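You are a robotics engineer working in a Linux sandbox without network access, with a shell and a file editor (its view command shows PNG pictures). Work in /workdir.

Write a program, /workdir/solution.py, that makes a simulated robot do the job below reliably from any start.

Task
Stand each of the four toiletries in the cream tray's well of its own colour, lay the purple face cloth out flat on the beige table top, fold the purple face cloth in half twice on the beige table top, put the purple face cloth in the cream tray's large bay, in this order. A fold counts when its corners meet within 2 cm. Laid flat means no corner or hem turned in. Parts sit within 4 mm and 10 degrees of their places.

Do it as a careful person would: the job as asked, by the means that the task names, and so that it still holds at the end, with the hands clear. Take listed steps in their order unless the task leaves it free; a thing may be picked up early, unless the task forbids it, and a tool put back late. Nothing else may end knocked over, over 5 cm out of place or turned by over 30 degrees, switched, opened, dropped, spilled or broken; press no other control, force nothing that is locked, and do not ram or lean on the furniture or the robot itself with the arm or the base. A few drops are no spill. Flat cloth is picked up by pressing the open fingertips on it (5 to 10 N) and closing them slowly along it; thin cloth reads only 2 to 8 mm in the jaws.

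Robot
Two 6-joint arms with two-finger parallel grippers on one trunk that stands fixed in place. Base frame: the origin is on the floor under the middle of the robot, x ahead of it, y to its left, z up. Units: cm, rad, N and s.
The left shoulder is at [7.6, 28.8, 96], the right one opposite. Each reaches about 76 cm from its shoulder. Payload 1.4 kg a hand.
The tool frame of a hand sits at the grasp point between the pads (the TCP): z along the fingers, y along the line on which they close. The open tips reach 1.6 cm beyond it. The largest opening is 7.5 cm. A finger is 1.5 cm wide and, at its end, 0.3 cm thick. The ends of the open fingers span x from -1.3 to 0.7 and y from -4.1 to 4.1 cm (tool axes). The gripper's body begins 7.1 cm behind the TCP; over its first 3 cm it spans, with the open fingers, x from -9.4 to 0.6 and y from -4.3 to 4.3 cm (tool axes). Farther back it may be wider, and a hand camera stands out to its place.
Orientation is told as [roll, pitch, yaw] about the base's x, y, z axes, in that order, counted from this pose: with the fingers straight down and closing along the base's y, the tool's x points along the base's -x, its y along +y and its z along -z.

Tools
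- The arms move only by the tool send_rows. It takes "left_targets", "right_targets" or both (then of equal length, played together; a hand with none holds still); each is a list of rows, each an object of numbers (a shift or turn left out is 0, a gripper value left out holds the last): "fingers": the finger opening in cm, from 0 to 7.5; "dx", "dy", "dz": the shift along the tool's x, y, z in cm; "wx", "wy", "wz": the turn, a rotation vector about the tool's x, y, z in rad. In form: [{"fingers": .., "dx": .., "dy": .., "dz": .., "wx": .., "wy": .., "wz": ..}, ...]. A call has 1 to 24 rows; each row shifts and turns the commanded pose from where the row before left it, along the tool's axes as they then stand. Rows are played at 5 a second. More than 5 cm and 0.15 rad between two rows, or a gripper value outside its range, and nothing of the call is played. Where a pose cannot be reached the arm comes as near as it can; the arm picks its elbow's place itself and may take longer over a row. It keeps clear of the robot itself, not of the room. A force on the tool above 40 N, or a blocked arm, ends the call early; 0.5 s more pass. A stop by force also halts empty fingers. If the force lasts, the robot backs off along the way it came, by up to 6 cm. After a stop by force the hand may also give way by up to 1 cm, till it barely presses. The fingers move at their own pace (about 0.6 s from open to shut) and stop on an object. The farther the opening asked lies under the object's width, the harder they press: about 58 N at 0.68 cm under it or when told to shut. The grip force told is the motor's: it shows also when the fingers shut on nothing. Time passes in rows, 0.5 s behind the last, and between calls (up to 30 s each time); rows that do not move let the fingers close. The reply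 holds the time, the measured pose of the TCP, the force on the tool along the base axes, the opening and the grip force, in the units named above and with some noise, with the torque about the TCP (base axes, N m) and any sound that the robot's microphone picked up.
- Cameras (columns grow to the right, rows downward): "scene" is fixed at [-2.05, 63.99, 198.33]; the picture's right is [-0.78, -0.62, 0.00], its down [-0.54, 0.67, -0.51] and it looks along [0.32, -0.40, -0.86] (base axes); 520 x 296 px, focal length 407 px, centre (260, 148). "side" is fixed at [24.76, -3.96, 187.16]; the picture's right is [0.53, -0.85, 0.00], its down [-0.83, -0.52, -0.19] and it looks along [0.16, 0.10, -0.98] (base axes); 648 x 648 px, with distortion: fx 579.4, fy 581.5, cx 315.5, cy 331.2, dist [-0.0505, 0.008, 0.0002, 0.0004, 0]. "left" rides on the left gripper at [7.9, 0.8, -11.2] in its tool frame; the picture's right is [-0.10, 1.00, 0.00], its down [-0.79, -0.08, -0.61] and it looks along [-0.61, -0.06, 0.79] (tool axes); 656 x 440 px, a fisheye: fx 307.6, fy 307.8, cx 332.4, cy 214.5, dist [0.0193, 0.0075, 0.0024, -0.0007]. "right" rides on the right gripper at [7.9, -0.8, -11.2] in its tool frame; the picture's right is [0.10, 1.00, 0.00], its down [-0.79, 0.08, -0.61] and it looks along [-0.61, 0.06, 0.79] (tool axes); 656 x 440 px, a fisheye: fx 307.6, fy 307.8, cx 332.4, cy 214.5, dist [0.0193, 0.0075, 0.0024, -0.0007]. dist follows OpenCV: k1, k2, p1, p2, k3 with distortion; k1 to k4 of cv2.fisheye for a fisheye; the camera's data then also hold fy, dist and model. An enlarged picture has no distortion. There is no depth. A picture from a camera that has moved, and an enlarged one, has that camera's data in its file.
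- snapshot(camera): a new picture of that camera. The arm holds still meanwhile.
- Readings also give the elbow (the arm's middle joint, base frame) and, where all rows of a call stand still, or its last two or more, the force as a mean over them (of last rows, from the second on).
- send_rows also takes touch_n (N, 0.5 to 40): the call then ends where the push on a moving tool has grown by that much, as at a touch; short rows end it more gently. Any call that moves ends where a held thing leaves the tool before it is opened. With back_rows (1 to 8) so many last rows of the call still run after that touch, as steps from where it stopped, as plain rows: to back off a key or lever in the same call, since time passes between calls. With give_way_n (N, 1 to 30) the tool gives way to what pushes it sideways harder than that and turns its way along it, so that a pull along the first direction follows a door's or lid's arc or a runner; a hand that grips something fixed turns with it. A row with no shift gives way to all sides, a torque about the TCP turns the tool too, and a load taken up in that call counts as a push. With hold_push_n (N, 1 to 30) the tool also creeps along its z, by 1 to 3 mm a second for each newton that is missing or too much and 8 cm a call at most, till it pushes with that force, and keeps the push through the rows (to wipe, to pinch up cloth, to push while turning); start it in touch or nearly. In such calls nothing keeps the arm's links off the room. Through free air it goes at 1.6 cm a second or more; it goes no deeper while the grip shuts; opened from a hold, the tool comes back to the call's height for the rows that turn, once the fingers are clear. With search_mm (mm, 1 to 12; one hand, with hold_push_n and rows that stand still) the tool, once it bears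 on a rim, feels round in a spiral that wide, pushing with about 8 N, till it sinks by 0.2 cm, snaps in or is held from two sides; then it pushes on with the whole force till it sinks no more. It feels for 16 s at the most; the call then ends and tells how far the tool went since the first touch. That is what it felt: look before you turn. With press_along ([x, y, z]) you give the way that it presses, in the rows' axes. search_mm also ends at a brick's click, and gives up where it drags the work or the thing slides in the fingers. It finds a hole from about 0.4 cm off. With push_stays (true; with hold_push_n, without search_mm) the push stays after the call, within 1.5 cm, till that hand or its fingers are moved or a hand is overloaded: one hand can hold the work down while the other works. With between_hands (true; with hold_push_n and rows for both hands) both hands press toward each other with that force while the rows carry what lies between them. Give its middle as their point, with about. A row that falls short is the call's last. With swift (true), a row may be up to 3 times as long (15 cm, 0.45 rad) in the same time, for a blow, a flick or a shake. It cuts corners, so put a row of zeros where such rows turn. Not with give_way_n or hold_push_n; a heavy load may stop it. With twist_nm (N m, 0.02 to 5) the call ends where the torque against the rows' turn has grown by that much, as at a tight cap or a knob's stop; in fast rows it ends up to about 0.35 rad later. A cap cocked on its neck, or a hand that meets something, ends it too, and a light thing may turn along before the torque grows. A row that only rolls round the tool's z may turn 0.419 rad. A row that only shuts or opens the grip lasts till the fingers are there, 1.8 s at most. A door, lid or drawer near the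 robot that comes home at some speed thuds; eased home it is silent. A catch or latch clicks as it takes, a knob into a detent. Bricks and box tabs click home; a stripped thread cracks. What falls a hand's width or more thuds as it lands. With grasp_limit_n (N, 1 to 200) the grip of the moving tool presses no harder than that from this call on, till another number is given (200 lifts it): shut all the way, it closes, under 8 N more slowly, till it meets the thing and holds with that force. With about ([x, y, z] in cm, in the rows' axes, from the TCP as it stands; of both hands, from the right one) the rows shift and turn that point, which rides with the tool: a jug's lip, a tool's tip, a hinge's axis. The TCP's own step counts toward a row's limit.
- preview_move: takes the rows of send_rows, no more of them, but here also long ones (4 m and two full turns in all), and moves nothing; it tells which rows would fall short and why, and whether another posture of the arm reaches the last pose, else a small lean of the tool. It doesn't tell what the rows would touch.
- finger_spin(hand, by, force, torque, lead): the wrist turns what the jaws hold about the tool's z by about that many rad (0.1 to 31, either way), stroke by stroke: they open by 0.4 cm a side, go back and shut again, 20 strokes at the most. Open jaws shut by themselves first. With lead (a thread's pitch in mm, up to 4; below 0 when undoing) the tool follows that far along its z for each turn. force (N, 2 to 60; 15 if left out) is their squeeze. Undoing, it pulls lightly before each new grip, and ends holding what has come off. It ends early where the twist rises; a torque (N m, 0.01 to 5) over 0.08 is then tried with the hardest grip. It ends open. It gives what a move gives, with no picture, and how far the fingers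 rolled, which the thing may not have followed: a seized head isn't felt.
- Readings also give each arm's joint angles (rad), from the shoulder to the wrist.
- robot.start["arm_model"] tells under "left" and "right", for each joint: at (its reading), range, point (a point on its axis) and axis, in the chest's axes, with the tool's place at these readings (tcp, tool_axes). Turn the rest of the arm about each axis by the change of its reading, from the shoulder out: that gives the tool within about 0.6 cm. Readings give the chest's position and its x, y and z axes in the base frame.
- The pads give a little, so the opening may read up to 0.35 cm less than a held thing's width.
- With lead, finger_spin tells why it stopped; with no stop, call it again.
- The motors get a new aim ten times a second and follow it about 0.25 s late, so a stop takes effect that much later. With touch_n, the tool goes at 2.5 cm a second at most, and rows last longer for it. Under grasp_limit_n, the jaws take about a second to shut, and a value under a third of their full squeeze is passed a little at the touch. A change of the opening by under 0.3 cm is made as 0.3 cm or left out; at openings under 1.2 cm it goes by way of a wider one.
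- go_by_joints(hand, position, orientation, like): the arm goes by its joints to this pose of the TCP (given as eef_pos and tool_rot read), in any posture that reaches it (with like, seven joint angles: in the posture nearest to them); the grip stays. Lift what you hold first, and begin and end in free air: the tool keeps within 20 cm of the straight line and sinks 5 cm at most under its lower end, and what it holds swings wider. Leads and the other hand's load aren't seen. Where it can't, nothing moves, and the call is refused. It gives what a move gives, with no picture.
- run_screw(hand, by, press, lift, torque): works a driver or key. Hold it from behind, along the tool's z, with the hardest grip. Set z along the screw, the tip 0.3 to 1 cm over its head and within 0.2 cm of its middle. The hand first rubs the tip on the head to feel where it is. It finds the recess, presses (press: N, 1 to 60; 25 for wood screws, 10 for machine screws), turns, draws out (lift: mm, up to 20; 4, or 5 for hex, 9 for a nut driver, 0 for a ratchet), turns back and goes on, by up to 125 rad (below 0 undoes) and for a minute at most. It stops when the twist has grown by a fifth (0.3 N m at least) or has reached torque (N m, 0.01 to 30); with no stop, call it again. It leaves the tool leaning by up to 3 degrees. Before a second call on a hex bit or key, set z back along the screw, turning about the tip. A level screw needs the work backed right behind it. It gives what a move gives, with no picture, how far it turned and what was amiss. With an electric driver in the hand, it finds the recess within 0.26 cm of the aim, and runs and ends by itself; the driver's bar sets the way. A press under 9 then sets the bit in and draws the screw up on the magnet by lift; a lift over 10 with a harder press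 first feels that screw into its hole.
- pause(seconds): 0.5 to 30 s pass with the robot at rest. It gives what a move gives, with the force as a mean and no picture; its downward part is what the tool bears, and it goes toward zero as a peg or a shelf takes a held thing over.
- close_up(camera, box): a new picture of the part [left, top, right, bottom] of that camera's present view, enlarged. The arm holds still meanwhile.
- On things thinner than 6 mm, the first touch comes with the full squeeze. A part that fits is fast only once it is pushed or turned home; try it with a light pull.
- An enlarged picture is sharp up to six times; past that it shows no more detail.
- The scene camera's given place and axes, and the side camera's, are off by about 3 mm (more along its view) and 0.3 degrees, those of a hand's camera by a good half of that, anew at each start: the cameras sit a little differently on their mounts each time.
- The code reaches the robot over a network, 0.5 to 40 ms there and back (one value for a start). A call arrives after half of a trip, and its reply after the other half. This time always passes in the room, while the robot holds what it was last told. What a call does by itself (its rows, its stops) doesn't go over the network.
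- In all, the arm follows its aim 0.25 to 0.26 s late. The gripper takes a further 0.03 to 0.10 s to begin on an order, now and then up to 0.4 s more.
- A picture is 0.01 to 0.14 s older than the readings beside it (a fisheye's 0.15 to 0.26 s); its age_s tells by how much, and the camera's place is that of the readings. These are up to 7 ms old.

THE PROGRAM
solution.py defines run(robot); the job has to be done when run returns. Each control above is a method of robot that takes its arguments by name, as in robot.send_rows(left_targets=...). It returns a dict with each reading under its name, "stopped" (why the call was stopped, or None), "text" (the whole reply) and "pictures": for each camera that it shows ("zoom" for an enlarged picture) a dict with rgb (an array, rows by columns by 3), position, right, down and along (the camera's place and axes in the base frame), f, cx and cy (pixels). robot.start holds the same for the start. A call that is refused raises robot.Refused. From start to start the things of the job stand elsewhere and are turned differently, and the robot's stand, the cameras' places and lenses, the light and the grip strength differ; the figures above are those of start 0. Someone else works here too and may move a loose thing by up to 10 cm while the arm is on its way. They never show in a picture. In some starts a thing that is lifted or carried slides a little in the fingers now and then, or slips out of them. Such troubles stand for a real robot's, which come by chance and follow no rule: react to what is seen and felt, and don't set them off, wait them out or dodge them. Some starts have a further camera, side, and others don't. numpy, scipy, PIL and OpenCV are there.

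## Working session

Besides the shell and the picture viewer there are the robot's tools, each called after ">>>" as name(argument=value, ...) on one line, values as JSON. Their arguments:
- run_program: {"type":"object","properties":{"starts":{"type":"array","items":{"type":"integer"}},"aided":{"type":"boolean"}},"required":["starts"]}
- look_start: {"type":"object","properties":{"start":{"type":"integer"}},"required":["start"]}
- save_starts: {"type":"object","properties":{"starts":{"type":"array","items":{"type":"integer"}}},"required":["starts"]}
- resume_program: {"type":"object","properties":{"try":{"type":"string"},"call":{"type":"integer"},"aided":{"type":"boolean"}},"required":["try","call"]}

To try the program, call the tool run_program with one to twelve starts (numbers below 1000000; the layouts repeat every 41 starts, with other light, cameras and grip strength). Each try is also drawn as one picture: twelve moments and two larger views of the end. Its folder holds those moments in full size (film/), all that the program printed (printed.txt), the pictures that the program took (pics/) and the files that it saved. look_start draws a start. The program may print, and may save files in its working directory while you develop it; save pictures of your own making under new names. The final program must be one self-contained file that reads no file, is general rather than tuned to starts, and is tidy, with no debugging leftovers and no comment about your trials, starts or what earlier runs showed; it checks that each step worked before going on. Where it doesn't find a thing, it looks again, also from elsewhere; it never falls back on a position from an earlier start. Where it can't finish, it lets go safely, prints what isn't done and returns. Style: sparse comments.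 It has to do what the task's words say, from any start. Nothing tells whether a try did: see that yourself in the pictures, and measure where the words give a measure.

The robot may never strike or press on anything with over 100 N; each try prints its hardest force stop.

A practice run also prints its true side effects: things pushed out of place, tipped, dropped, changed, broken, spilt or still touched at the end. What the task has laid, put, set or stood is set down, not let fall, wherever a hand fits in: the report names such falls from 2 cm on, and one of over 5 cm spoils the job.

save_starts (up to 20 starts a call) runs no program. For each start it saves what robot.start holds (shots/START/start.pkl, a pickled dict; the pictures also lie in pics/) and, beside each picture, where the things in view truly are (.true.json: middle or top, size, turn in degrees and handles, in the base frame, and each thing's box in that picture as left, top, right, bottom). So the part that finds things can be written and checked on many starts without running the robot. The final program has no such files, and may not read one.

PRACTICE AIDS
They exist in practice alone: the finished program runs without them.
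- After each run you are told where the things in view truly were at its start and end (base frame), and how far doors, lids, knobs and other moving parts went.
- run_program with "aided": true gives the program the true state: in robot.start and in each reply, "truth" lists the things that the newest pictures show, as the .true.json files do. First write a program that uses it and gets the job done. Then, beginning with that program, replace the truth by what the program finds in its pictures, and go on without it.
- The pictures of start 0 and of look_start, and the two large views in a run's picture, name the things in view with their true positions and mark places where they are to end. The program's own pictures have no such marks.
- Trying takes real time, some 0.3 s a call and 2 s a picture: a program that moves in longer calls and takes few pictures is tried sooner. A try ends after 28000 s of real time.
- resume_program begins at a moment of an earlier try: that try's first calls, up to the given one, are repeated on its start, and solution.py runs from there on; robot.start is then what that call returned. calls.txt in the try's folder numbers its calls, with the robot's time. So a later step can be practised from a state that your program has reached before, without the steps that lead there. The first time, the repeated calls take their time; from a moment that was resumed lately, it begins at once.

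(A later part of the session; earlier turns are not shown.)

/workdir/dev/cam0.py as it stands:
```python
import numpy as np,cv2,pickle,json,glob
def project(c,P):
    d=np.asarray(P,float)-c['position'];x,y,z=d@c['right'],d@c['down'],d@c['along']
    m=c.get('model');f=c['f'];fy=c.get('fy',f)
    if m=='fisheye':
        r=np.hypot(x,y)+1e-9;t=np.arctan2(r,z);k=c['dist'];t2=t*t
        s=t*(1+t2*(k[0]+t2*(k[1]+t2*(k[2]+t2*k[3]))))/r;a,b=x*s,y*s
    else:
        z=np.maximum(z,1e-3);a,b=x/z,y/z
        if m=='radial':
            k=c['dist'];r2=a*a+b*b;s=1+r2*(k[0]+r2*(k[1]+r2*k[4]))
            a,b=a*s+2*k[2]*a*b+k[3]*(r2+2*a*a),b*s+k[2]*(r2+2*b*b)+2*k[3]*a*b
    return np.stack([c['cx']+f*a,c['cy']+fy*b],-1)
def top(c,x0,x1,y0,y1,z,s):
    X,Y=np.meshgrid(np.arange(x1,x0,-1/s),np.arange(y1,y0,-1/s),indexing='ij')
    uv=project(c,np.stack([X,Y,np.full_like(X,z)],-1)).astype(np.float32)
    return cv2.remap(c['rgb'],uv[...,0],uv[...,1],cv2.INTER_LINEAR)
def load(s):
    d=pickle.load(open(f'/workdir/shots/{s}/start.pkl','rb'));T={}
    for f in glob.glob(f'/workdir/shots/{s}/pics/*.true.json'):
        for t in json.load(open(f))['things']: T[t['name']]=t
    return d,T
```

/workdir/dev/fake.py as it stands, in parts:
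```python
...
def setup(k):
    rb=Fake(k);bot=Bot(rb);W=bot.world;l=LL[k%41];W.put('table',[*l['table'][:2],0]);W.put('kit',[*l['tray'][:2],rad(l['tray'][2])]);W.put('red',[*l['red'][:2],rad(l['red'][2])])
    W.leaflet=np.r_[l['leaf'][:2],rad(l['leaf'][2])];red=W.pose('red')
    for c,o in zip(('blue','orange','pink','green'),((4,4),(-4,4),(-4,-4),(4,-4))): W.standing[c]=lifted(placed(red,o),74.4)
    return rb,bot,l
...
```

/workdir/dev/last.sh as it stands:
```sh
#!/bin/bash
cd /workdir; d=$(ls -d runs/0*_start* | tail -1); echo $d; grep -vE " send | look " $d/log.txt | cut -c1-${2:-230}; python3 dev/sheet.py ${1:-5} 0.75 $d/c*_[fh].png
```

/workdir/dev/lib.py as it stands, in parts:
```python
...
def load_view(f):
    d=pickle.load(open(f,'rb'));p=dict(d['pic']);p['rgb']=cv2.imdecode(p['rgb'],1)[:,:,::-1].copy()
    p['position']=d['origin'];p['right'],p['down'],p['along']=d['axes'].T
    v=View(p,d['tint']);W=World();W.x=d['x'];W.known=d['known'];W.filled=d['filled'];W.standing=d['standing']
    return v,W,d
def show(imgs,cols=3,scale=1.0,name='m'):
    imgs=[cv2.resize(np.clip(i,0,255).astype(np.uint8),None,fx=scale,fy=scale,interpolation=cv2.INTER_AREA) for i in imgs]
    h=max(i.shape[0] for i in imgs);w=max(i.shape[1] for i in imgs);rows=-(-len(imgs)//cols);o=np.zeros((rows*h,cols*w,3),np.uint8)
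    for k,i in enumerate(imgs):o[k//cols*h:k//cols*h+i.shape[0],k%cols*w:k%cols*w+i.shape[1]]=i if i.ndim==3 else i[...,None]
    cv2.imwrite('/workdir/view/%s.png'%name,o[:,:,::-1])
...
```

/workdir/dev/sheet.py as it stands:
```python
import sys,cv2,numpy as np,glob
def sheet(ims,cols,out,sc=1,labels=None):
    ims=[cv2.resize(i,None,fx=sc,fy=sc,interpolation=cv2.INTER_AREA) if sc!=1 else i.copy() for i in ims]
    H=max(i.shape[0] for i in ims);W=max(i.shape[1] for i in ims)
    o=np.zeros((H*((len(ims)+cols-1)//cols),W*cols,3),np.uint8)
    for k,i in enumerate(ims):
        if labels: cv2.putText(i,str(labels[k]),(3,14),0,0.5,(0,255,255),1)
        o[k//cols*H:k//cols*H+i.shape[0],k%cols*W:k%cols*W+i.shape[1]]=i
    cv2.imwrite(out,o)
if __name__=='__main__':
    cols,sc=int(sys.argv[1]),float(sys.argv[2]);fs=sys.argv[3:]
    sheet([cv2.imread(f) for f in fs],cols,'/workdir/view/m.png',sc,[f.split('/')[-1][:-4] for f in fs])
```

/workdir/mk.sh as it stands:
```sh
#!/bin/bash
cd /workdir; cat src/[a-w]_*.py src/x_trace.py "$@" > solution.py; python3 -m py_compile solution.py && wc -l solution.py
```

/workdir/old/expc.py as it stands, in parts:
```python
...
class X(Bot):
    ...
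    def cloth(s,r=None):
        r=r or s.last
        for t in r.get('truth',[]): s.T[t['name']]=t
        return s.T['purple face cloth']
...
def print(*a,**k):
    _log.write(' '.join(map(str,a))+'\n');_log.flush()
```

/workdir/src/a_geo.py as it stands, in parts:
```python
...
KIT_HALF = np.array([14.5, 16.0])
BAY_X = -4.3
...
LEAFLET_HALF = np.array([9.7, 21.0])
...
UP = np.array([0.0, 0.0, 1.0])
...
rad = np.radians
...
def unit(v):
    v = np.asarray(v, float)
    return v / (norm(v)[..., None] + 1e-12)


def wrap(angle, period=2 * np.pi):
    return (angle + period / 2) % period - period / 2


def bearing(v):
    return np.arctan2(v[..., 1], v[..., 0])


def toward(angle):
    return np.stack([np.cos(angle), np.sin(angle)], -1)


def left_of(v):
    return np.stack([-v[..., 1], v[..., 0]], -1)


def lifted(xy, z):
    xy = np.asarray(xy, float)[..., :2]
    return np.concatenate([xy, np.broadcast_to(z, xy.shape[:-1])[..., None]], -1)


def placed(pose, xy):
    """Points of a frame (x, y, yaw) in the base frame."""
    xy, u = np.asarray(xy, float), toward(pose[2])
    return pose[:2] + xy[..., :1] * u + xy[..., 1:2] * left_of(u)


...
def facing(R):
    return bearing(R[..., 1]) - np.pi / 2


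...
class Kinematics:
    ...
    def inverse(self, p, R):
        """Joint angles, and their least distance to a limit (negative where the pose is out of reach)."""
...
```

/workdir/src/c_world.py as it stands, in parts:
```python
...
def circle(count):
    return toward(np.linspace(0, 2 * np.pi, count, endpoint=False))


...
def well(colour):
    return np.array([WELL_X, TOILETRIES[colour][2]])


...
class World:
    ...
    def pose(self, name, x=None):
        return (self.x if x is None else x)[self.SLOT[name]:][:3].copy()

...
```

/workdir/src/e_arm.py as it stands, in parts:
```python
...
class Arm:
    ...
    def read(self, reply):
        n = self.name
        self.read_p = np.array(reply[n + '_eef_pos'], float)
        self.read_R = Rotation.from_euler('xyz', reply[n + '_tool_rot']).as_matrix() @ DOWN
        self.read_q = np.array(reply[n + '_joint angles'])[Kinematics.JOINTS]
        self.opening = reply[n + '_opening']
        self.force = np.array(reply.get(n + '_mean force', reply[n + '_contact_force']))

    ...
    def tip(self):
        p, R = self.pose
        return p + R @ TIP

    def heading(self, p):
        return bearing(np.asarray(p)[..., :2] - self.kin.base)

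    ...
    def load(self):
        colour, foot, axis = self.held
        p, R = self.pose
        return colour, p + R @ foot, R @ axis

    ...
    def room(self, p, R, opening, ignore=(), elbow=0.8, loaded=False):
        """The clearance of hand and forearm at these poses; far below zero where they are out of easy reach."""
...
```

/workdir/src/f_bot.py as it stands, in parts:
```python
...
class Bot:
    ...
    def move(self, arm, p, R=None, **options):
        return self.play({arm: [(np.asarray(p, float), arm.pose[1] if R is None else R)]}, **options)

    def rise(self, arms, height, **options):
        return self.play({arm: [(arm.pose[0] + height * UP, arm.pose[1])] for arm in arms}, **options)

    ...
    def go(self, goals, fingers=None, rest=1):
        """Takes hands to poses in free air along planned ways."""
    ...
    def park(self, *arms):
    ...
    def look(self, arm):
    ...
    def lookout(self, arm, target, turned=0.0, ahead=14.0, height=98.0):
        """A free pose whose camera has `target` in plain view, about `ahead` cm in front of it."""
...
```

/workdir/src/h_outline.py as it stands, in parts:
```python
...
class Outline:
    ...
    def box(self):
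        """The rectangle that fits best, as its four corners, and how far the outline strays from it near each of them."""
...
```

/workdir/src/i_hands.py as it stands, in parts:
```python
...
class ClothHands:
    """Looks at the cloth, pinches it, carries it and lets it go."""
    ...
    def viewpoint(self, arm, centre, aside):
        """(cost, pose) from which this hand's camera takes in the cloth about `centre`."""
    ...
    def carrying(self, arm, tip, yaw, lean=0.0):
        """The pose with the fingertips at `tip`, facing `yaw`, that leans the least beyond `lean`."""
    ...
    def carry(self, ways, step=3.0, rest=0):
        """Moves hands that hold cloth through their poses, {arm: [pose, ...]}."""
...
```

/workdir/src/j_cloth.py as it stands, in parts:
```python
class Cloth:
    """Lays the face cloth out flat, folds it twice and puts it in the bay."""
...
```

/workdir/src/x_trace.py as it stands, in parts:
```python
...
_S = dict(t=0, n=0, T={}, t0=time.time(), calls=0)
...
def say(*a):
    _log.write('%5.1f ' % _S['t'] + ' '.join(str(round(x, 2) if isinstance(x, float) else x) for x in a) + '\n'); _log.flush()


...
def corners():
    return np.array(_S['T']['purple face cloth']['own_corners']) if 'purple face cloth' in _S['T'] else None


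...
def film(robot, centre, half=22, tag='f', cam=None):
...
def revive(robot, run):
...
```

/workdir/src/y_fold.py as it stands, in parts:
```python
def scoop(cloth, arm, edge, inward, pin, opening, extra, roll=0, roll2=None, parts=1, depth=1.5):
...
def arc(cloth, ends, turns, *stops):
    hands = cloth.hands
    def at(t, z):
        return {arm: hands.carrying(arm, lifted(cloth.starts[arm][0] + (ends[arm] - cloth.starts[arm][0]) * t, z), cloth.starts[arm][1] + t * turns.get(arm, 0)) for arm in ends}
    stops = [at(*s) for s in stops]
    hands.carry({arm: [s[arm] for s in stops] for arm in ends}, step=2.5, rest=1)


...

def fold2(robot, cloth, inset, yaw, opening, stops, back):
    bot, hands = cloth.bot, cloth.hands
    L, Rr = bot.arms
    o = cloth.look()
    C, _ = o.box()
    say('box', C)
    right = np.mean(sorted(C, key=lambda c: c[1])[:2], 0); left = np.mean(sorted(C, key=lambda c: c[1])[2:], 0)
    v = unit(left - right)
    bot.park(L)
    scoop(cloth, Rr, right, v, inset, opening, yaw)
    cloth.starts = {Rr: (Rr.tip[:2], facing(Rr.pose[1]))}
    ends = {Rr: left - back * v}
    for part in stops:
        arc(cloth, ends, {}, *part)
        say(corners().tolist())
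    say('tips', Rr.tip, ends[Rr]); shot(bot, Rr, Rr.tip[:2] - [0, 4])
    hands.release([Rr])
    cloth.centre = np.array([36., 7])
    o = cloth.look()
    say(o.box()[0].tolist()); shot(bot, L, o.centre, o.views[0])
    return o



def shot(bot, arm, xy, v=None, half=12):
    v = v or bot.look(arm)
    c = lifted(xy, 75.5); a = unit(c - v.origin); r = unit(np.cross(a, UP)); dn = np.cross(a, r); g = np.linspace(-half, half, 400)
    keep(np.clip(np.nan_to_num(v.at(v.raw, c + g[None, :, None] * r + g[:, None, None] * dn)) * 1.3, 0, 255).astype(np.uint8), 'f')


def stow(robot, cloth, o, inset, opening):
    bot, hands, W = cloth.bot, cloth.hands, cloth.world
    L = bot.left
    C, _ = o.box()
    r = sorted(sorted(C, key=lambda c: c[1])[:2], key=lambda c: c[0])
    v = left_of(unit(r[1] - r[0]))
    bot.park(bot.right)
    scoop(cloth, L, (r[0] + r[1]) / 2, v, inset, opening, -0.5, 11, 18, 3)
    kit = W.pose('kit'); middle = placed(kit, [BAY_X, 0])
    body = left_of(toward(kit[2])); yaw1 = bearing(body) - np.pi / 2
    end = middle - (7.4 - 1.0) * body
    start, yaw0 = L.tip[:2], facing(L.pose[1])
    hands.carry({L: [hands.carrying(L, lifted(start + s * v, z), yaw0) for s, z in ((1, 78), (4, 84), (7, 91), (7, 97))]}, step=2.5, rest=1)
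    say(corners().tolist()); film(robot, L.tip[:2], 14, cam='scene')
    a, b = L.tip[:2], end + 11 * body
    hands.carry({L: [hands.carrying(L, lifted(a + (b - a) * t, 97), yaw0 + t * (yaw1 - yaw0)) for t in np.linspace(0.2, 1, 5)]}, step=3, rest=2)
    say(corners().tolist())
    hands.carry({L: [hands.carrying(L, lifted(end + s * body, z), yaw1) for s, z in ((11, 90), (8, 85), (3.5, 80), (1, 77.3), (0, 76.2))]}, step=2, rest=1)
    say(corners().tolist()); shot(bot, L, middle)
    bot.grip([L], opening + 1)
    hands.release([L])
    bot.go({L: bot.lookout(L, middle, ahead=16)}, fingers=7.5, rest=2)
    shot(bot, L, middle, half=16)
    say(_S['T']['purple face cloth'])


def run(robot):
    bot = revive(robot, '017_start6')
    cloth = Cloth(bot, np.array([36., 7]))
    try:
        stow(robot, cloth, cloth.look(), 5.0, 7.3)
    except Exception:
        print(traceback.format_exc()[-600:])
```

View /workdir/view/m.png

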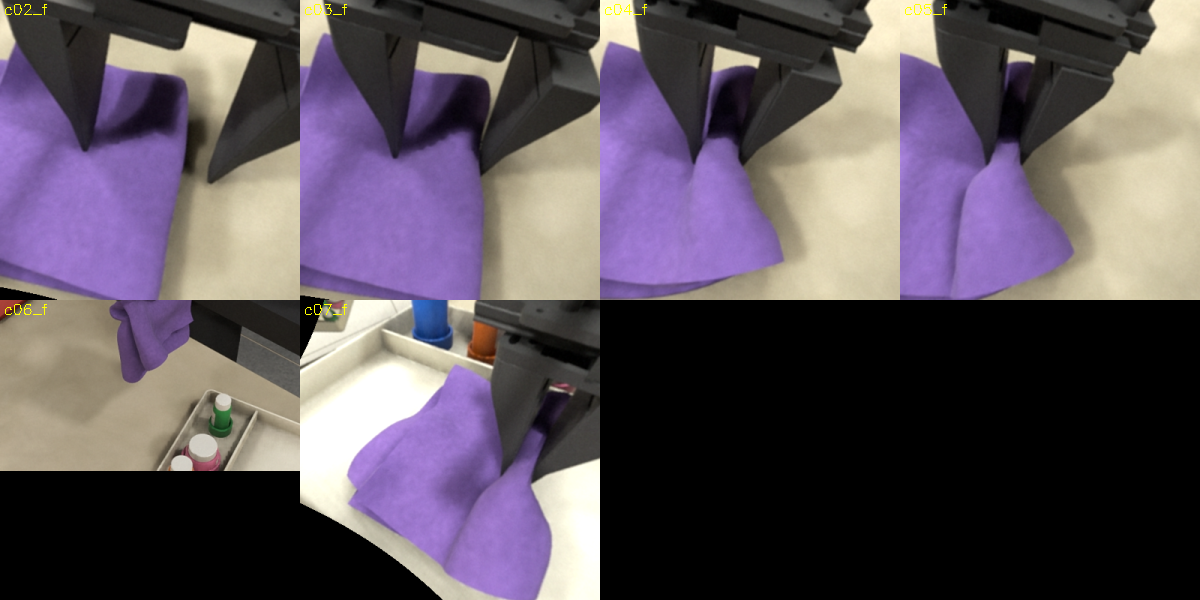

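```bash
cd /workdir
python3 - <<'E'
s=open('src/y_fold.py').read()
a=s.index("def stow("); b=s.index("def run(")
s=s[:a]+'''def stow(robot, cloth, o, inset, opening):
    bot, hands, W = cloth.bot, cloth.hands, cloth.world
    L = bot.left
    c = min(o.corners, key=lambda c: c.at[0] - c.at[1]); v = unit(o.centre - c.at)
    bot.park(bot.right)
    scoop(cloth, L, c.at, v, inset, opening, -0.5, 11, 18, 3)
    kit = W.pose('kit'); middle = placed(kit, [BAY_X, 0])
    start, yaw0 = L.tip[:2], facing(L.pose[1])
    options = [toward(kit[2] + np.pi / 4 + k * np.pi / 2) for k in range(4)]
    body = max(options, key=lambda b: b @ toward(L.heading(middle) - np.pi / 2))
    yaw1 = yaw0 + wrap(bearing(body) - bearing(v))
    end = middle - (10.5 - inset + 1) * body
    hands.carry({L: [hands.carrying(L, lifted(start + s * v, z), yaw0) for s, z in ((1, 78), (4, 84), (7, 91), (8, 100))]}, step=2.5, rest=1)
    say(corners().tolist()); film(robot, L.tip[:2], 16, cam='scene')
    a, b = L.tip[:2], end + 11 * body
    hands.carry({L: [hands.carrying(L, lifted(a + (b - a) * t, 101), yaw0 + t * (yaw1 - yaw0)) for t in np.linspace(0.2, 1, 5)]}, step=3, rest=2)
    say(corners().tolist()); film(robot, L.tip[:2], 16, cam='scene')
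    hands.carry({L: [hands.carrying(L, lifted(end + s * body, z), yaw1) for s, z in ((11, 92), (8, 86), (3.5, 80.5), (1, 77.5), (0, 76.2))]}, step=2, rest=1)
    say(corners().tolist()); shot(bot, L, middle)
    bot.move(L, L.pose[0] - lifted(2.5 * body, 0), fingers=6.5, rest=2)
    say(corners().tolist()); shot(bot, L, middle)
    bot.rise([L], 8)
    bot.go({L: bot.lookout(L, middle, ahead=16)}, fingers=7.5, rest=2)
    shot(bot, L, middle, half=16)
    say(corners().tolist(), _S['T']['purple face cloth']['lies_open'])


'''+s[b:]
s=s.replace("cloth.look(), 5.0, 7.3)","cloth.look(), 5.5, 7.0)")
open('src/y_fold.py','w').write(s)
E
./mk.sh src/y_fold.py
```

```text
1753 solution.py
```

>>> resume_program(try="019_start6", call=216, aided=true)

```text
start 6: the program ran to its end; ended at 361 s after 27 calls; force stops 2, the hardest at 50 N; side effects: none; picture: runs/023_start6/film.png
truly, at the start (base frame, cm): cream shower kit tray middle [43.0, 37.5, 75.7], turned -79.0 degrees; shower gel bottle middle [40.8, -32.5, 79.8], turned -90.0 degrees; shampoo bottle middle [40.9, -24.5, 79.3], turned -90.0 degrees; hand cream jar middle [32.9, -24.4, 76.9], turned -90.0 degrees; deodorant stick middle [32.8, -32.4, 78.1], turned -90.0 degrees; purple face cloth middle [61.6, -26.5, 75.9], its own corners [[61.2, -25.7, 74.2], [68.8, -16.4, 74.3], [60.4, -35.8, 74.3], [46.8, -27.6, 74.4]], 36% lying open; beige table top top [59.5, 18.0, 74.0], turned -90.0 degrees; cream tray's large bay top [42.2, 41.7, 74.4], turned -79.0 degrees; glass cleaner trigger middle [39.4, -58.6, 108.2], turned to -0.0 degrees (shut 0.0, open 20.0); glass cleaner spray middle [42.8, -59.0, 99.0], turned -6.0 degrees; descaler trigger middle [40.1, -69.2, 108.2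], turned to -0.0 degrees (shut 0.0, open 20.0); descaler spray middle [43.4, -68.5, 99.0], turned 13.0 degrees; sanitiser trigger middle [52.4, -57.8, 108.2], turned to -0.0 degrees (shut 0.0, open 20.0); sanitiser spray middle [55.8, -58.1, 99.0], turned -5.0 degrees; red toiletry tray middle [36.9, -28.5, 74.6], turned -90.0 degrees; degreaser trigger middle [53.0, -67.6, 108.2], turned to -0.0 degrees (shut 0.0, open 20.0)
truly, at the end (base frame, cm): cream shower kit tray middle [43.0, 37.5, 75.7], turned -79.0 degrees; shower gel bottle middle [56.2, 29.8, 79.8], turned 5.0 degrees; shampoo bottle middle [48.6, 28.3, 79.3], turned -50.0 degrees; hand cream jar middle [41.1, 27.0, 76.9], turned -107.0 degrees; deodorant stick middle [33.6, 25.5, 78.1], turned 13.0 degrees; purple face cloth middle [44.0, 38.6, 76.0], its own corners [[36.8, 45.3, 75.7], [37.3, 46.0, 75.9], [36.9, 43.4, 77.0], [35.1, 41.5, 74.9]], 26% lying open; beige table top top [59.5, 18.0, 74.0], turned -90.0 degrees; cream tray's large bay top [42.2, 41.7, 74.4], turned -79.0 degrees; glass cleaner trigger middle [39.4, -58.6, 108.2], turned to -0.0 degrees (shut 0.0, open 20.0); glass cleaner spray middle [42.8, -59.0, 99.0], turned -6.0 degrees; descaler spray middle [43.4, -68.5, 99.0], turned 13.0 degrees; red toiletry tray middle [36.9, -28.5, 74.6], turned -90.0 degrees; sanitiser trigger middle [52.4, -57.8, 108.2], turned to -0.0 degrees (shut 0.0, open 20.0); sanitiser spray middle [55.8, -58.1, 99.0], turned -5.0 degrees; leaflet middle [74.4, 28.7, 87.3], turned -87.0 degrees; degreaser trigger middle [53.0, -67.6, 108.2], turned to -0.0 degrees (shut 0.0, open 20.0)
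truly, parts that move: glass cleaner trigger turns from 0 (shut) to 20 (open) degrees: -0 at the start, -0 to -0 on the way, -0 at the end; descaler trigger turns from 0 (shut) to 20 (open) degrees: -0 at the start, -0 to -0 on the way, -0 at the end; sanitiser trigger turns from 0 (shut) to 20 (open) degrees: -0 at the start, -0 to -0 on the way, -0 at the end; degreaser trigger turns from 0 (shut) to 20 (open) degrees: -0 at the start, -0 to -0 on the way, -0 at the end
```

```bash
cd /workdir; dev/last.sh 5
```

```text
runs/023_start6
329.6 OUTLINE 1 seen 1.0 area 0.28 open 0.27 [[29.2, 16.5, 75.0], [30.3, 17.2, 75.2], [29.9, 14.5, 76.7], [28.8, 17.4, 74.5]]
339.9 pressed [[5.42, 2.04], [-1.43, 0.76]] [-7.9 -2.1 30.4] [[29.2, 16.5, 75.0], [30.3, 17.2, 75.2], [29.9, 14.6, 76.5], [28.8, 17.4, 74.5]]
341.2 scooped 4.71 [[3.45, 1.35], [-1.21, 0.66]] [-10.   -0.3  34.9] [[29.0, 16.7, 75.0], [30.0, 17.4, 75.1], [29.3, 15.1, 76.0], [28.5, 17.6, 74.5]]
342.3 scooped 5.69 [[3.69, 1.76], [-1.95, 1.04]] [-1.3 -0.1  3.5] [[29.2, 16.7, 75.0], [30.1, 17.4, 75.1], [29.5, 15.1, 76.0], [28.8, 17.6, 74.6]]
343.8 scooped 0.44 [[0.58, 1.27], [0.15, 1.22]] [-0.4 -0.2  4.5] [[29.3, 17.1, 75.4], [30.1, 17.8, 75.4], [28.8, 16.5, 76.3], [27.6, 19.4, 74.6]]
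347.4 [[34.0, 11.1, 99.6], [34.8, 11.8, 99.4], [33.5, 10.6, 100.4], [23.1, 16.5, 76.0]]
347.4 FILM 6 {'centre': [33.4, 10.6, 88.6], 'top_z': 100.4, 'own_corners': [[34.0, 11.1, 99.6], [34.8, 11.8, 99.4], [33.5, 10.6, 100.4], [23.6, 17.8, 76.3]], 'lies_open': 0.16}
351.1 [[46.0, 38.3, 100.4], [46.6, 39.2, 100.4], [45.6, 37.6, 101.2], [33.2, 36.2, 77.0]]
351.1 FILM 7 {'centre': [45.6, 37.8, 89.2], 'top_z': 101.3, 'own_corners': [[46.0, 38.3, 100.4], [46.6, 39.2, 100.4], [45.6, 37.6, 101.2], [33.7, 36.3, 76.6]], 'lies_open': 0.15}
355.1 [[38.0, 43.9, 76.0], [38.6, 44.8, 75.9], [37.7, 43.2, 77.0], [35.0, 41.4, 74.9]]
356.5 [[37.6, 43.3, 75.6], [37.5, 45.0, 75.8], [38.1, 43.2, 76.5], [35.2, 41.5, 74.9]]
360.5 [[36.8, 45.3, 75.7], [37.3, 46.0, 75.9], [36.9, 43.4, 77.0], [35.1, 41.5, 74.9]] 0.26
```

View /workdir/view/m.png

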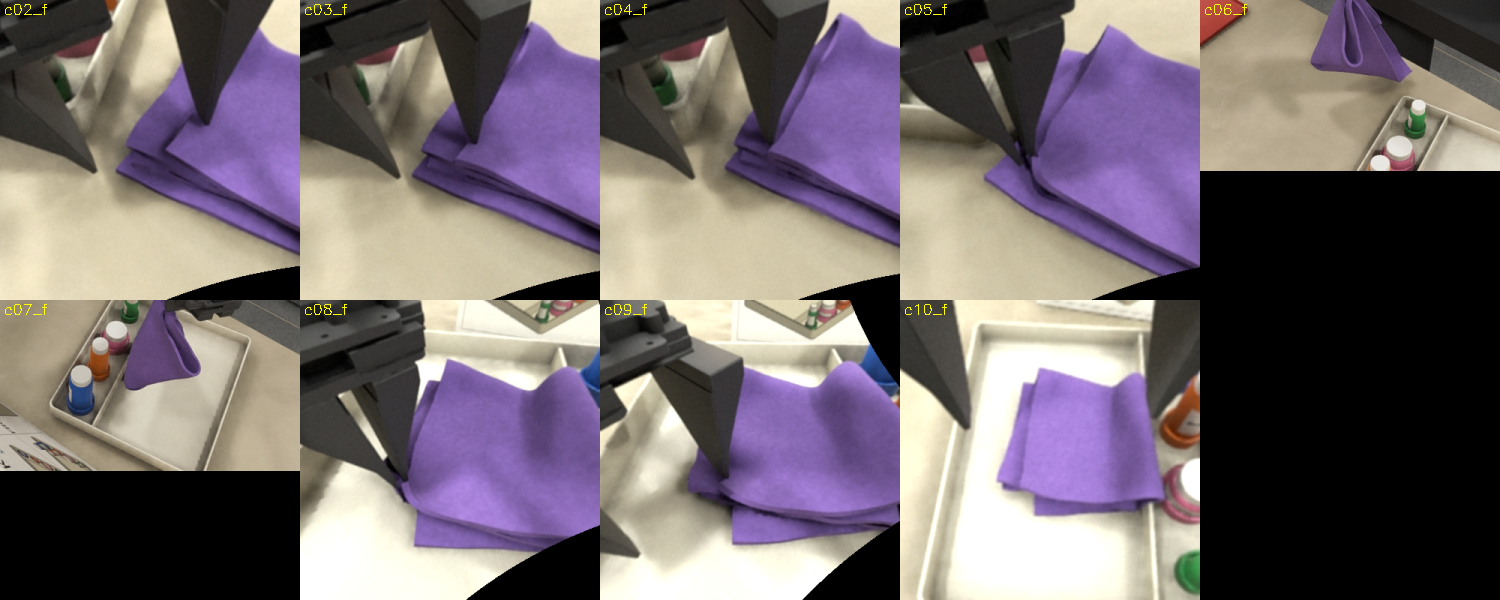

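```bash
cd /workdir; python3 - <<'E'
s=open('src/y_fold.py').read()
a=s.index("def fold2("); b=s.index("def shot(")
s=s[:a]+'''def fold2(robot, cloth, pin, opening, stops, back, roll=(8, 14), extra=0.0):
    bot, hands = cloth.bot, cloth.hands
    L, Rr = bot.arms
    o = cloth.look()
    C, _ = o.box()
    right = np.mean(sorted(C, key=lambda c: c[1])[:2], 0); left = np.mean(sorted(C, key=lambda c: c[1])[2:], 0)
    v = unit(right - left)
    bot.park(Rr)
    scoop(cloth, L, left, v, pin, opening, extra, *roll, 2)
    cloth.starts = {L: (L.tip[:2], facing(L.pose[1]))}
    ends = {L: right - back * v}
    for part in stops:
        arc(cloth, ends, {}, *part)
        say(corners().tolist())
    say('tips', L.tip, ends[L]); shot(bot, L, L.tip[:2] - 4 * v)
    bot.move(L, L.pose[0] + lifted(3.0 * v, 0), fingers=6.0, rest=2)
    say(corners().tolist()); shot(bot, L, L.tip[:2] - 5 * v)
    bot.rise([L], 7)
    cloth.centre = np.array([36., -7])
    o = cloth.look()
    say(o.box()[0].round(1).tolist()); shot(bot, L, o.centre, o.views[1])
    return o


'''+s[b:]
a=s.index("def stow("); b=s.index("    hands.carry({L: [hands.carrying(L, lifted(start + s * v")
s=s[:a]+'''def stow(robot, cloth, o, inset, opening):
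    bot, hands, W = cloth.bot, cloth.hands, cloth.world
    L = bot.left
    C, _ = o.box()
    r = sorted(sorted(C, key=lambda c: c[0])[:2], key=lambda c: c[1])
    v = -left_of(unit(r[1] - r[0]))
    bot.park(bot.right)
    scoop(cloth, L, r[0] + 6.5 * left_of(v), v, inset, opening, -0.3, 11, 18, 2)
    kit = W.pose('kit'); middle = placed(kit, [BAY_X, 0])
    start, yaw0 = L.tip[:2], facing(L.pose[1])
    body = left_of(toward(kit[2]))
    yaw1 = yaw0 + wrap(bearing(body) - bearing(v))
    end = middle - (7.4 - inset + 1) * body
'''+s[b:]
s=s.replace("((1, 78), (4, 84), (7, 91), (8, 100))","((1, 78), (3, 83), (5, 90), (6, 100))").replace("; film(robot, L.tip[:2], 16, cam='scene')","")
s=s.replace("end + 11 * body","end + 8 * body").replace("((11, 92), (8, 86), (3.5, 80.5), (1, 77.5), (0, 76.2))","((8, 89), (6, 84), (3, 79.5), (1, 77), (0, 76))")
s=s[:s.index("def run(robot)")]+'''def run(robot):
    bot = revive(robot, '017_start6')
    cloth = Cloth(bot, np.array([38., 0]))
    try:
        o = fold2(robot, cloth, 3.0, 5.0, [[(0.05, 77.5), (0.2, 82), (0.4, 85), (0.55, 85)], [(0.7, 83), (0.85, 80), (0.95, 77.8), (1, 76.8)]], 4.0)
        say('FOLDED', _S['calls'])
        stow(robot, cloth, o, 4.5, 7.0)
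    except Exception:
        print(traceback.format_exc()[-600:])
'''
open('src/y_fold.py','w').write(s)
E
./mk.sh src/y_fold.py
```

```text
1756 solution.py
```

>>> resume_program(try="019_start6", call=194, aided=true)

```text
start 6: the program ran to its end; ended at 327 s after 19 calls; force stops 0; side effects: none; picture: runs/024_start6/film.png
truly, at the start (base frame, cm): cream shower kit tray middle [43.0, 37.5, 75.7], turned -79.0 degrees; shower gel bottle middle [40.8, -32.5, 79.8], turned -90.0 degrees; shampoo bottle middle [40.9, -24.5, 79.3], turned -90.0 degrees; hand cream jar middle [32.9, -24.4, 76.9], turned -90.0 degrees; deodorant stick middle [32.8, -32.4, 78.1], turned -90.0 degrees; purple face cloth middle [61.6, -26.5, 75.9], its own corners [[61.2, -25.7, 74.2], [68.8, -16.4, 74.3], [60.4, -35.8, 74.3], [46.8, -27.6, 74.4]], 36% lying open; beige table top top [59.5, 18.0, 74.0], turned -90.0 degrees; cream tray's large bay top [42.2, 41.7, 74.4], turned -79.0 degrees; glass cleaner trigger middle [39.4, -58.6, 108.2], turned to -0.0 degrees (shut 0.0, open 20.0); glass cleaner spray middle [42.8, -59.0, 99.0], turned -6.0 degrees; descaler trigger middle [40.1, -69.2, 108.2], turned to -0.0 degrees (shut 0.0, open 20.0); descaler spray middle [43.4, -68.5, 99.0], turned 13.0 degrees; sanitiser trigger middle [52.4, -57.8, 108.2], turned to -0.0 degrees (shut 0.0, open 20.0); sanitiser spray middle [55.8, -58.1, 99.0], turned -5.0 degrees; red toiletry tray middle [36.9, -28.5, 74.6], turned -90.0 degrees; degreaser trigger middle [53.0, -67.6, 108.2], turned to -0.0 degrees (shut 0.0, open 20.0)
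truly, at the end (base frame, cm): cream shower kit tray middle [43.0, 37.5, 75.7], turned -79.0 degrees; shower gel bottle middle [56.1, 29.8, 79.8], turned 5.0 degrees; shampoo bottle middle [48.6, 28.3, 79.3], turned -50.0 degrees; hand cream jar middle [41.1, 27.0, 76.9], turned -107.0 degrees; deodorant stick middle [33.7, 25.4, 78.1], turned 8.0 degrees; purple face cloth middle [35.2, -8.7, 75.3], its own corners [[28.0, -15.3, 76.1], [27.9, -15.0, 75.5], [26.9, -15.3, 74.4], [28.0, -14.2, 76.5]], 27% lying open; beige table top top [59.5, 18.0, 74.0], turned -90.0 degrees; cream tray's large bay top [42.2, 41.7, 74.4], turned -79.0 degrees; red toiletry tray middle [36.9, -28.5, 74.6], turned -90.0 degrees; glass cleaner trigger middle [39.4, -58.6, 108.2], turned to -0.0 degrees (shut 0.0, open 20.0); glass cleaner spray middle [42.8, -59.0, 99.0], turned -6.0 degrees; descaler spray middle [43.4, -68.5, 99.0], turned 13.0 degrees; sanitiser trigger middle [52.4, -57.8, 108.2], turned to -0.0 degrees (shut 0.0, open 20.0); sanitiser spray middle [55.8, -58.1, 99.0], turned -5.0 degrees; degreaser trigger middle [53.0, -67.6, 108.2], turned to -0.0 degrees (shut 0.0, open 20.0); toilet gel bottle middle [44.7, -78.9, 97.4], turned 15.0 degrees
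truly, parts that move: glass cleaner trigger turns from 0 (shut) to 20 (open) degrees: -0 at the start, -0 to -0 on the way, -0 at the end; descaler trigger turns from 0 (shut) to 20 (open) degrees: -0 at the start, -0 to -0 on the way, -0 at the end; sanitiser trigger turns from 0 (shut) to 20 (open) degrees: -0 at the start, -0 to -0 on the way, -0 at the end; degreaser trigger turns from 0 (shut) to 20 (open) degrees: -0 at the start, -0 to -0 on the way, -0 at the end
), (0.2, 82), (0.4, 85), (0.55, 85)], [(0.7, 83), (0.85, 80), (0.95, 77.8), (1, 76.8)]], 4.0)
  File "solution.py", line 1709, in fold2
    o = cloth.look()
  File "solution.py", line 1430, in look
    outline = self.hands.observe(self.centre)
  File "solution.py", line 1311, in observe
    bot.go({arm: pose for arm, (_, pose) in options.items()}, fingers=7.5, rest=2)
    ~~~~~~^^^^^^^^^^^^^^^^^^^^^^^^^^^^^^^^^^^^^^^^^^^^^^^^^^^^^^^^^^^^^^^^^^^^^^^^
  File "solution.py", line 915, in go
    raise Trouble(f'no free way for the {arm.name} hand')
<run_path>.Trouble: no free way for the left hand
```

```bash
cd /workdir; dev/last.sh 6
```

```text
runs/024_start6
305.0 OUTLINE 1 seen 1.0 area 0.53 open 0.52 [[28.9, 14.2, 75.4], [28.4, -14.1, 76.0], [27.2, -14.4, 74.6], [28.4, 15.1, 74.5]]
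314.8 pressed [[3.04, 0.7], [-1.9, -0.03]] [ 2.5 -1.1 10.2] [[28.9, 14.2, 75.4], [28.4, -14.1, 76.0], [27.2, -14.4, 74.6], [28.3, 15.1, 74.5]]
316.2 scooped 2.52 [[2.32, 0.41], [-0.16, -0.04]] [ 1.5  1.8 10.1] [[29.1, 15.4, 75.3], [28.5, -13.1, 75.8], [27.4, -13.6, 74.6], [28.7, 16.2, 74.5]]
317.8 scooped 0.78 [[3.27, 0.35], [2.52, 0.15]] [-1.31  3.29 11.43] [[30.1, 15.1, 75.9], [28.5, -13.1, 75.8], [27.4, -13.6, 74.6], [30.1, 15.7, 74.4]]
321.1 [[29.9, 2.5, 87.2], [28.6, -13.2, 75.9], [27.4, -13.6, 74.6], [31.3, 4.7, 85.7]]
323.2 [[28.5, -10.5, 79.5], [28.4, -13.4, 75.8], [27.3, -13.9, 74.5], [29.1, -9.9, 79.4]]
323.2 tips [ 35.31 -10.73  77.13] [ 35.33 -10.79]
325.4 [[28.0, -15.3, 76.1], [27.9, -15.0, 75.5], [26.9, -15.3, 74.4], [28.0, -14.2, 76.5]]
```

View /workdir/view/m.png

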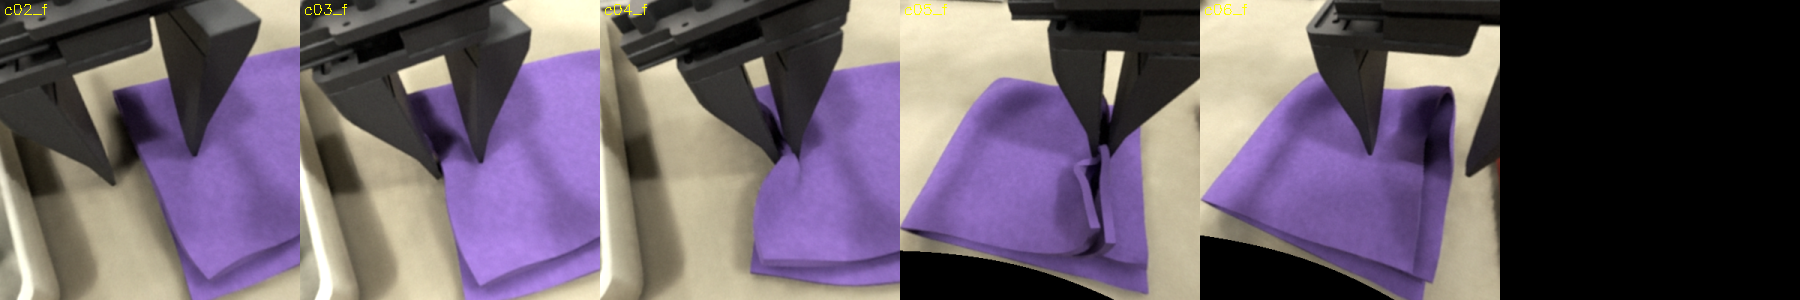

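```bash
cd /workdir; cat dev/fake.py; tail -3 runs/024_start6/log.txt; tail -2 runs/024_start6/calls.txt; ls runs/024_start6/v*
```

```text
# kinematic stand-in: no pictures, world from a saved layout; for testing the planners
exec(open('/workdir/dev/lib.py').read())
def trace(*a):pass
LL=pickle.load(open('/workdir/dev/layouts.pkl','rb'))
N=dict(blue='shower gel bottle',orange='shampoo bottle',pink='hand cream jar',green='deodorant stick')
from cam0 import load as load_start
class Fake:
    class Refused(Exception):pass
    def __init__(s,k):
        s.start,s.T=load_start(k);s.r=dict(s.start);s.A={n:Arm(n,s.start,World()) for n in('left','right')};s.t=0
    def send_rows(s,**k):
        for n,a in s.A.items():
            rows=k.get(n+'_targets')
            if not rows:continue
            assert len(rows)<=24
            a.read(s.r);p,R=a.read_p,a.read_R
            for r in rows:
                d=np.array([r.get(x,0.) for x in('dx','dy','dz')]);w=np.array([r.get(x,0.) for x in('wx','wy','wz')]);assert norm(d)<=5 and norm(w)<=.15
                p=p+R@d;R=R@turn(w)
                if 'fingers' in r:s.r[n+'_opening']=r['fingers']
            q,m=a.kin.inverse(p,R);assert m>-.02,(n,p,m)
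            s.r[n+'_eef_pos']=p;s.r[n+'_tool_rot']=Rotation.from_matrix(R@DOWN).as_euler('xyz');s.r[n+'_joint angles']=np.insert(q,2,0);L=len(rows)
        s.t+=L*.2+.5;return s.r
def setup(k):
    rb=Fake(k);bot=Bot(rb);W=bot.world;l=LL[k%41];W.put('table',[*l['table'][:2],0]);W.put('kit',[*l['tray'][:2],rad(l['tray'][2])]);W.put('red',[*l['red'][:2],rad(l['red'][2])])
    W.leaflet=np.r_[l['leaf'][:2],rad(l['leaf'][2])];red=W.pose('red')
    for c,o in zip(('blue','orange','pink','green'),((4,4),(-4,4),(-4,-4),(4,-4))): W.standing[c]=lifted(placed(red,o),74.4)
    return rb,bot,l
if __name__=='__main__':
  for k in map(int,sys.argv[1:]) if sys.argv[1:] else range(41):
    rb,bot,l=setup(k);W=bot.world;job=Toiletries(bot);job.note=lambda v:None;bot.look=lambda a:None;job.check_load=lambda *a:None;t0=time.time()
    C=np.array(l['cloth'])[:,:2];job.cloth=np.array([a+(b-a)*t for a in C for b in C for t in(0,.25,.5)])
    find_standing=lambda v,c,w,f,r:f
    g0=bot.grip
    def grip(arms,o,rest=1):
        g0(arms,o,rest)
        if rest==3: rb.r[arms[0].name+'_opening']+=.8;arms[0].opening+=.8
    bot.grip=grip;out=[]
    def trace(kind,b,*a):
        if kind=='carry':out.append(a[0][0]+a[1][0].upper()+('' if a[2] is None else str(a[2][:2].astype(int))))
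    try:
        job.survey()
        for _ in range(10):
            if len(W.filled)<4: job.carry()
        bot.park(*bot.arms)
    except Trouble as e: out.append('TROUBLE '+str(e))
    print(k,' '.join(out),round(rb.t),'%.0fs'%(time.time()-t0),flush=True)
325.4 [[28.0, -15.3, 76.1], [27.9, -15.0, 75.5], [26.9, -15.3, 74.4], [28.0, -14.2, 76.5]]
325.4  look 8 left [42] {'red'} kit [43.03 37.49  4.9 ] red [ 36.93 -28.65  -0.  ] sl [-0.   0.2  0.1  0.   0.3 -0.1] real 82
326.8   send 19 [('l', 2, [34.7, -13.52, 85.78], 5.98, [-4.0, 7.0, -1.0])] 
212 325.5 s snapshot
213 326.8 s send_rows
runs/024_start6/v001.pkl
runs/024_start6/v002.pkl
runs/024_start6/v003.pkl
runs/024_start6/v004.pkl
runs/024_start6/v005.pkl
runs/024_start6/v006.pkl
runs/024_start6/v007.pkl
runs/024_start6/v008.pkl
```

```bash
cd /workdir; cat > /tmp/t.py <<'E'
exec(open('/workdir/dev/fake.py').read().split("if __name__")[0])
rb,bot,l=setup(6);v,W,d=load_view('runs/024_start6/v008.pkl');bot.world.x=W.x;bot.world.standing=W.standing;bot.world.leaflet=None
L=bot.left;p,R=d['pose'];p=p+7*UP
q,m=L.kin.inverse(p,R);print(q,m,L.room(p,R,7.5,elbow=.6))
for dz in (0,4,8,12,16):print(dz,L.kin.inverse(p+dz*UP,R))
c,g=ClothHands(bot).viewpoint(L,np.array([36.,-7]),17);print(c,g[0],L.kin.inverse(*g))
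E
python3 /tmp/t.py
```

```text
[0.92 1.28 0.28 1.46 1.56 0.89] -1.0 -99.0
0 (array([0.92, 1.28, 0.28, 1.46, 1.56, 0.89]), array(-1.))
4 (array([0.92, 1.1 , 0.5 , 1.42, 1.56, 0.89]), array(-1.))
8 (array([0.92, 1.03, 0.5 , 1.49, 1.56, 0.89]), array(-1.))
12 (array([0.92, 0.96, 0.5 , 1.55, 1.56, 0.89]), array(-1.))
16 (array([0.92, 0.89, 0.53, 1.59, 1.56, 0.89]), array(-1.))
0.4105566664745851 [ 25.02   7.72 101.  ] (array([ 0.9 , -0.04,  1.73,  1.17,  1.79,  0.66]), array(0.36))
```

```bash
cd /workdir; cat > /tmp/t.py <<'E'
exec(open('/workdir/dev/lib.py').read())
LL=pickle.load(open('/workdir/dev/layouts.pkl','rb'))
im=np.full((6*200,7*215,3),255,np.uint8)
for k in range(41):
    l=LL[k];o=np.array([k%7*215+130,k//7*200+195]);px=lambda P:(o+np.array(P)[...,:2][...,::-1]*[-1.9,-1.9]).astype(np.int32)
    box=lambda pose,h:placed(np.array([pose[0],pose[1],rad(pose[2])]),np.array([[1,1],[1,-1],[-1,-1],[-1,1]])*h)
    t=l['table'];T=np.array([[t[0]-40,t[1]-61],[100,t[1]-61],[100,66],[t[0]-40,66]]);cv2.fillPoly(im,[px(T)],(225,215,190))
    cv2.polylines(im,[px(box(l['tray'],KIT_HALF))],1,(0,0,0));cv2.fillPoly(im,[px(box(l['red'],8))],(220,40,40));cv2.polylines(im,[px(box(l['leaf'],LEAFLET_HALF))],1,(120,120,120))
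    for c,col in zip(('pink','green','orange','blue'),((255,100,200),(0,160,0),(255,140,0),(0,0,255))):cv2.circle(im,tuple(px(placed(np.array([*l['tray'][:2],rad(l['tray'][2])]),well(c))).tolist()),4,col,-1)
    cv2.fillPoly(im,[cv2.convexHull(px(np.array(l['cloth'])))],(130,60,200))
    for y in(30,-30):cv2.circle(im,tuple(px([6,y]).tolist()),3,(0,0,0),-1)
    cv2.polylines(im,[px(box([44.5,0,0],14.75))],1,(170,170,170));cv2.putText(im,str(k),(int(o[0]-10),int(o[1]-5)),0,.5,(0,0,0),1)
show([im],1,1)
E
python3 /tmp/t.py
```

```text
(no output)
```

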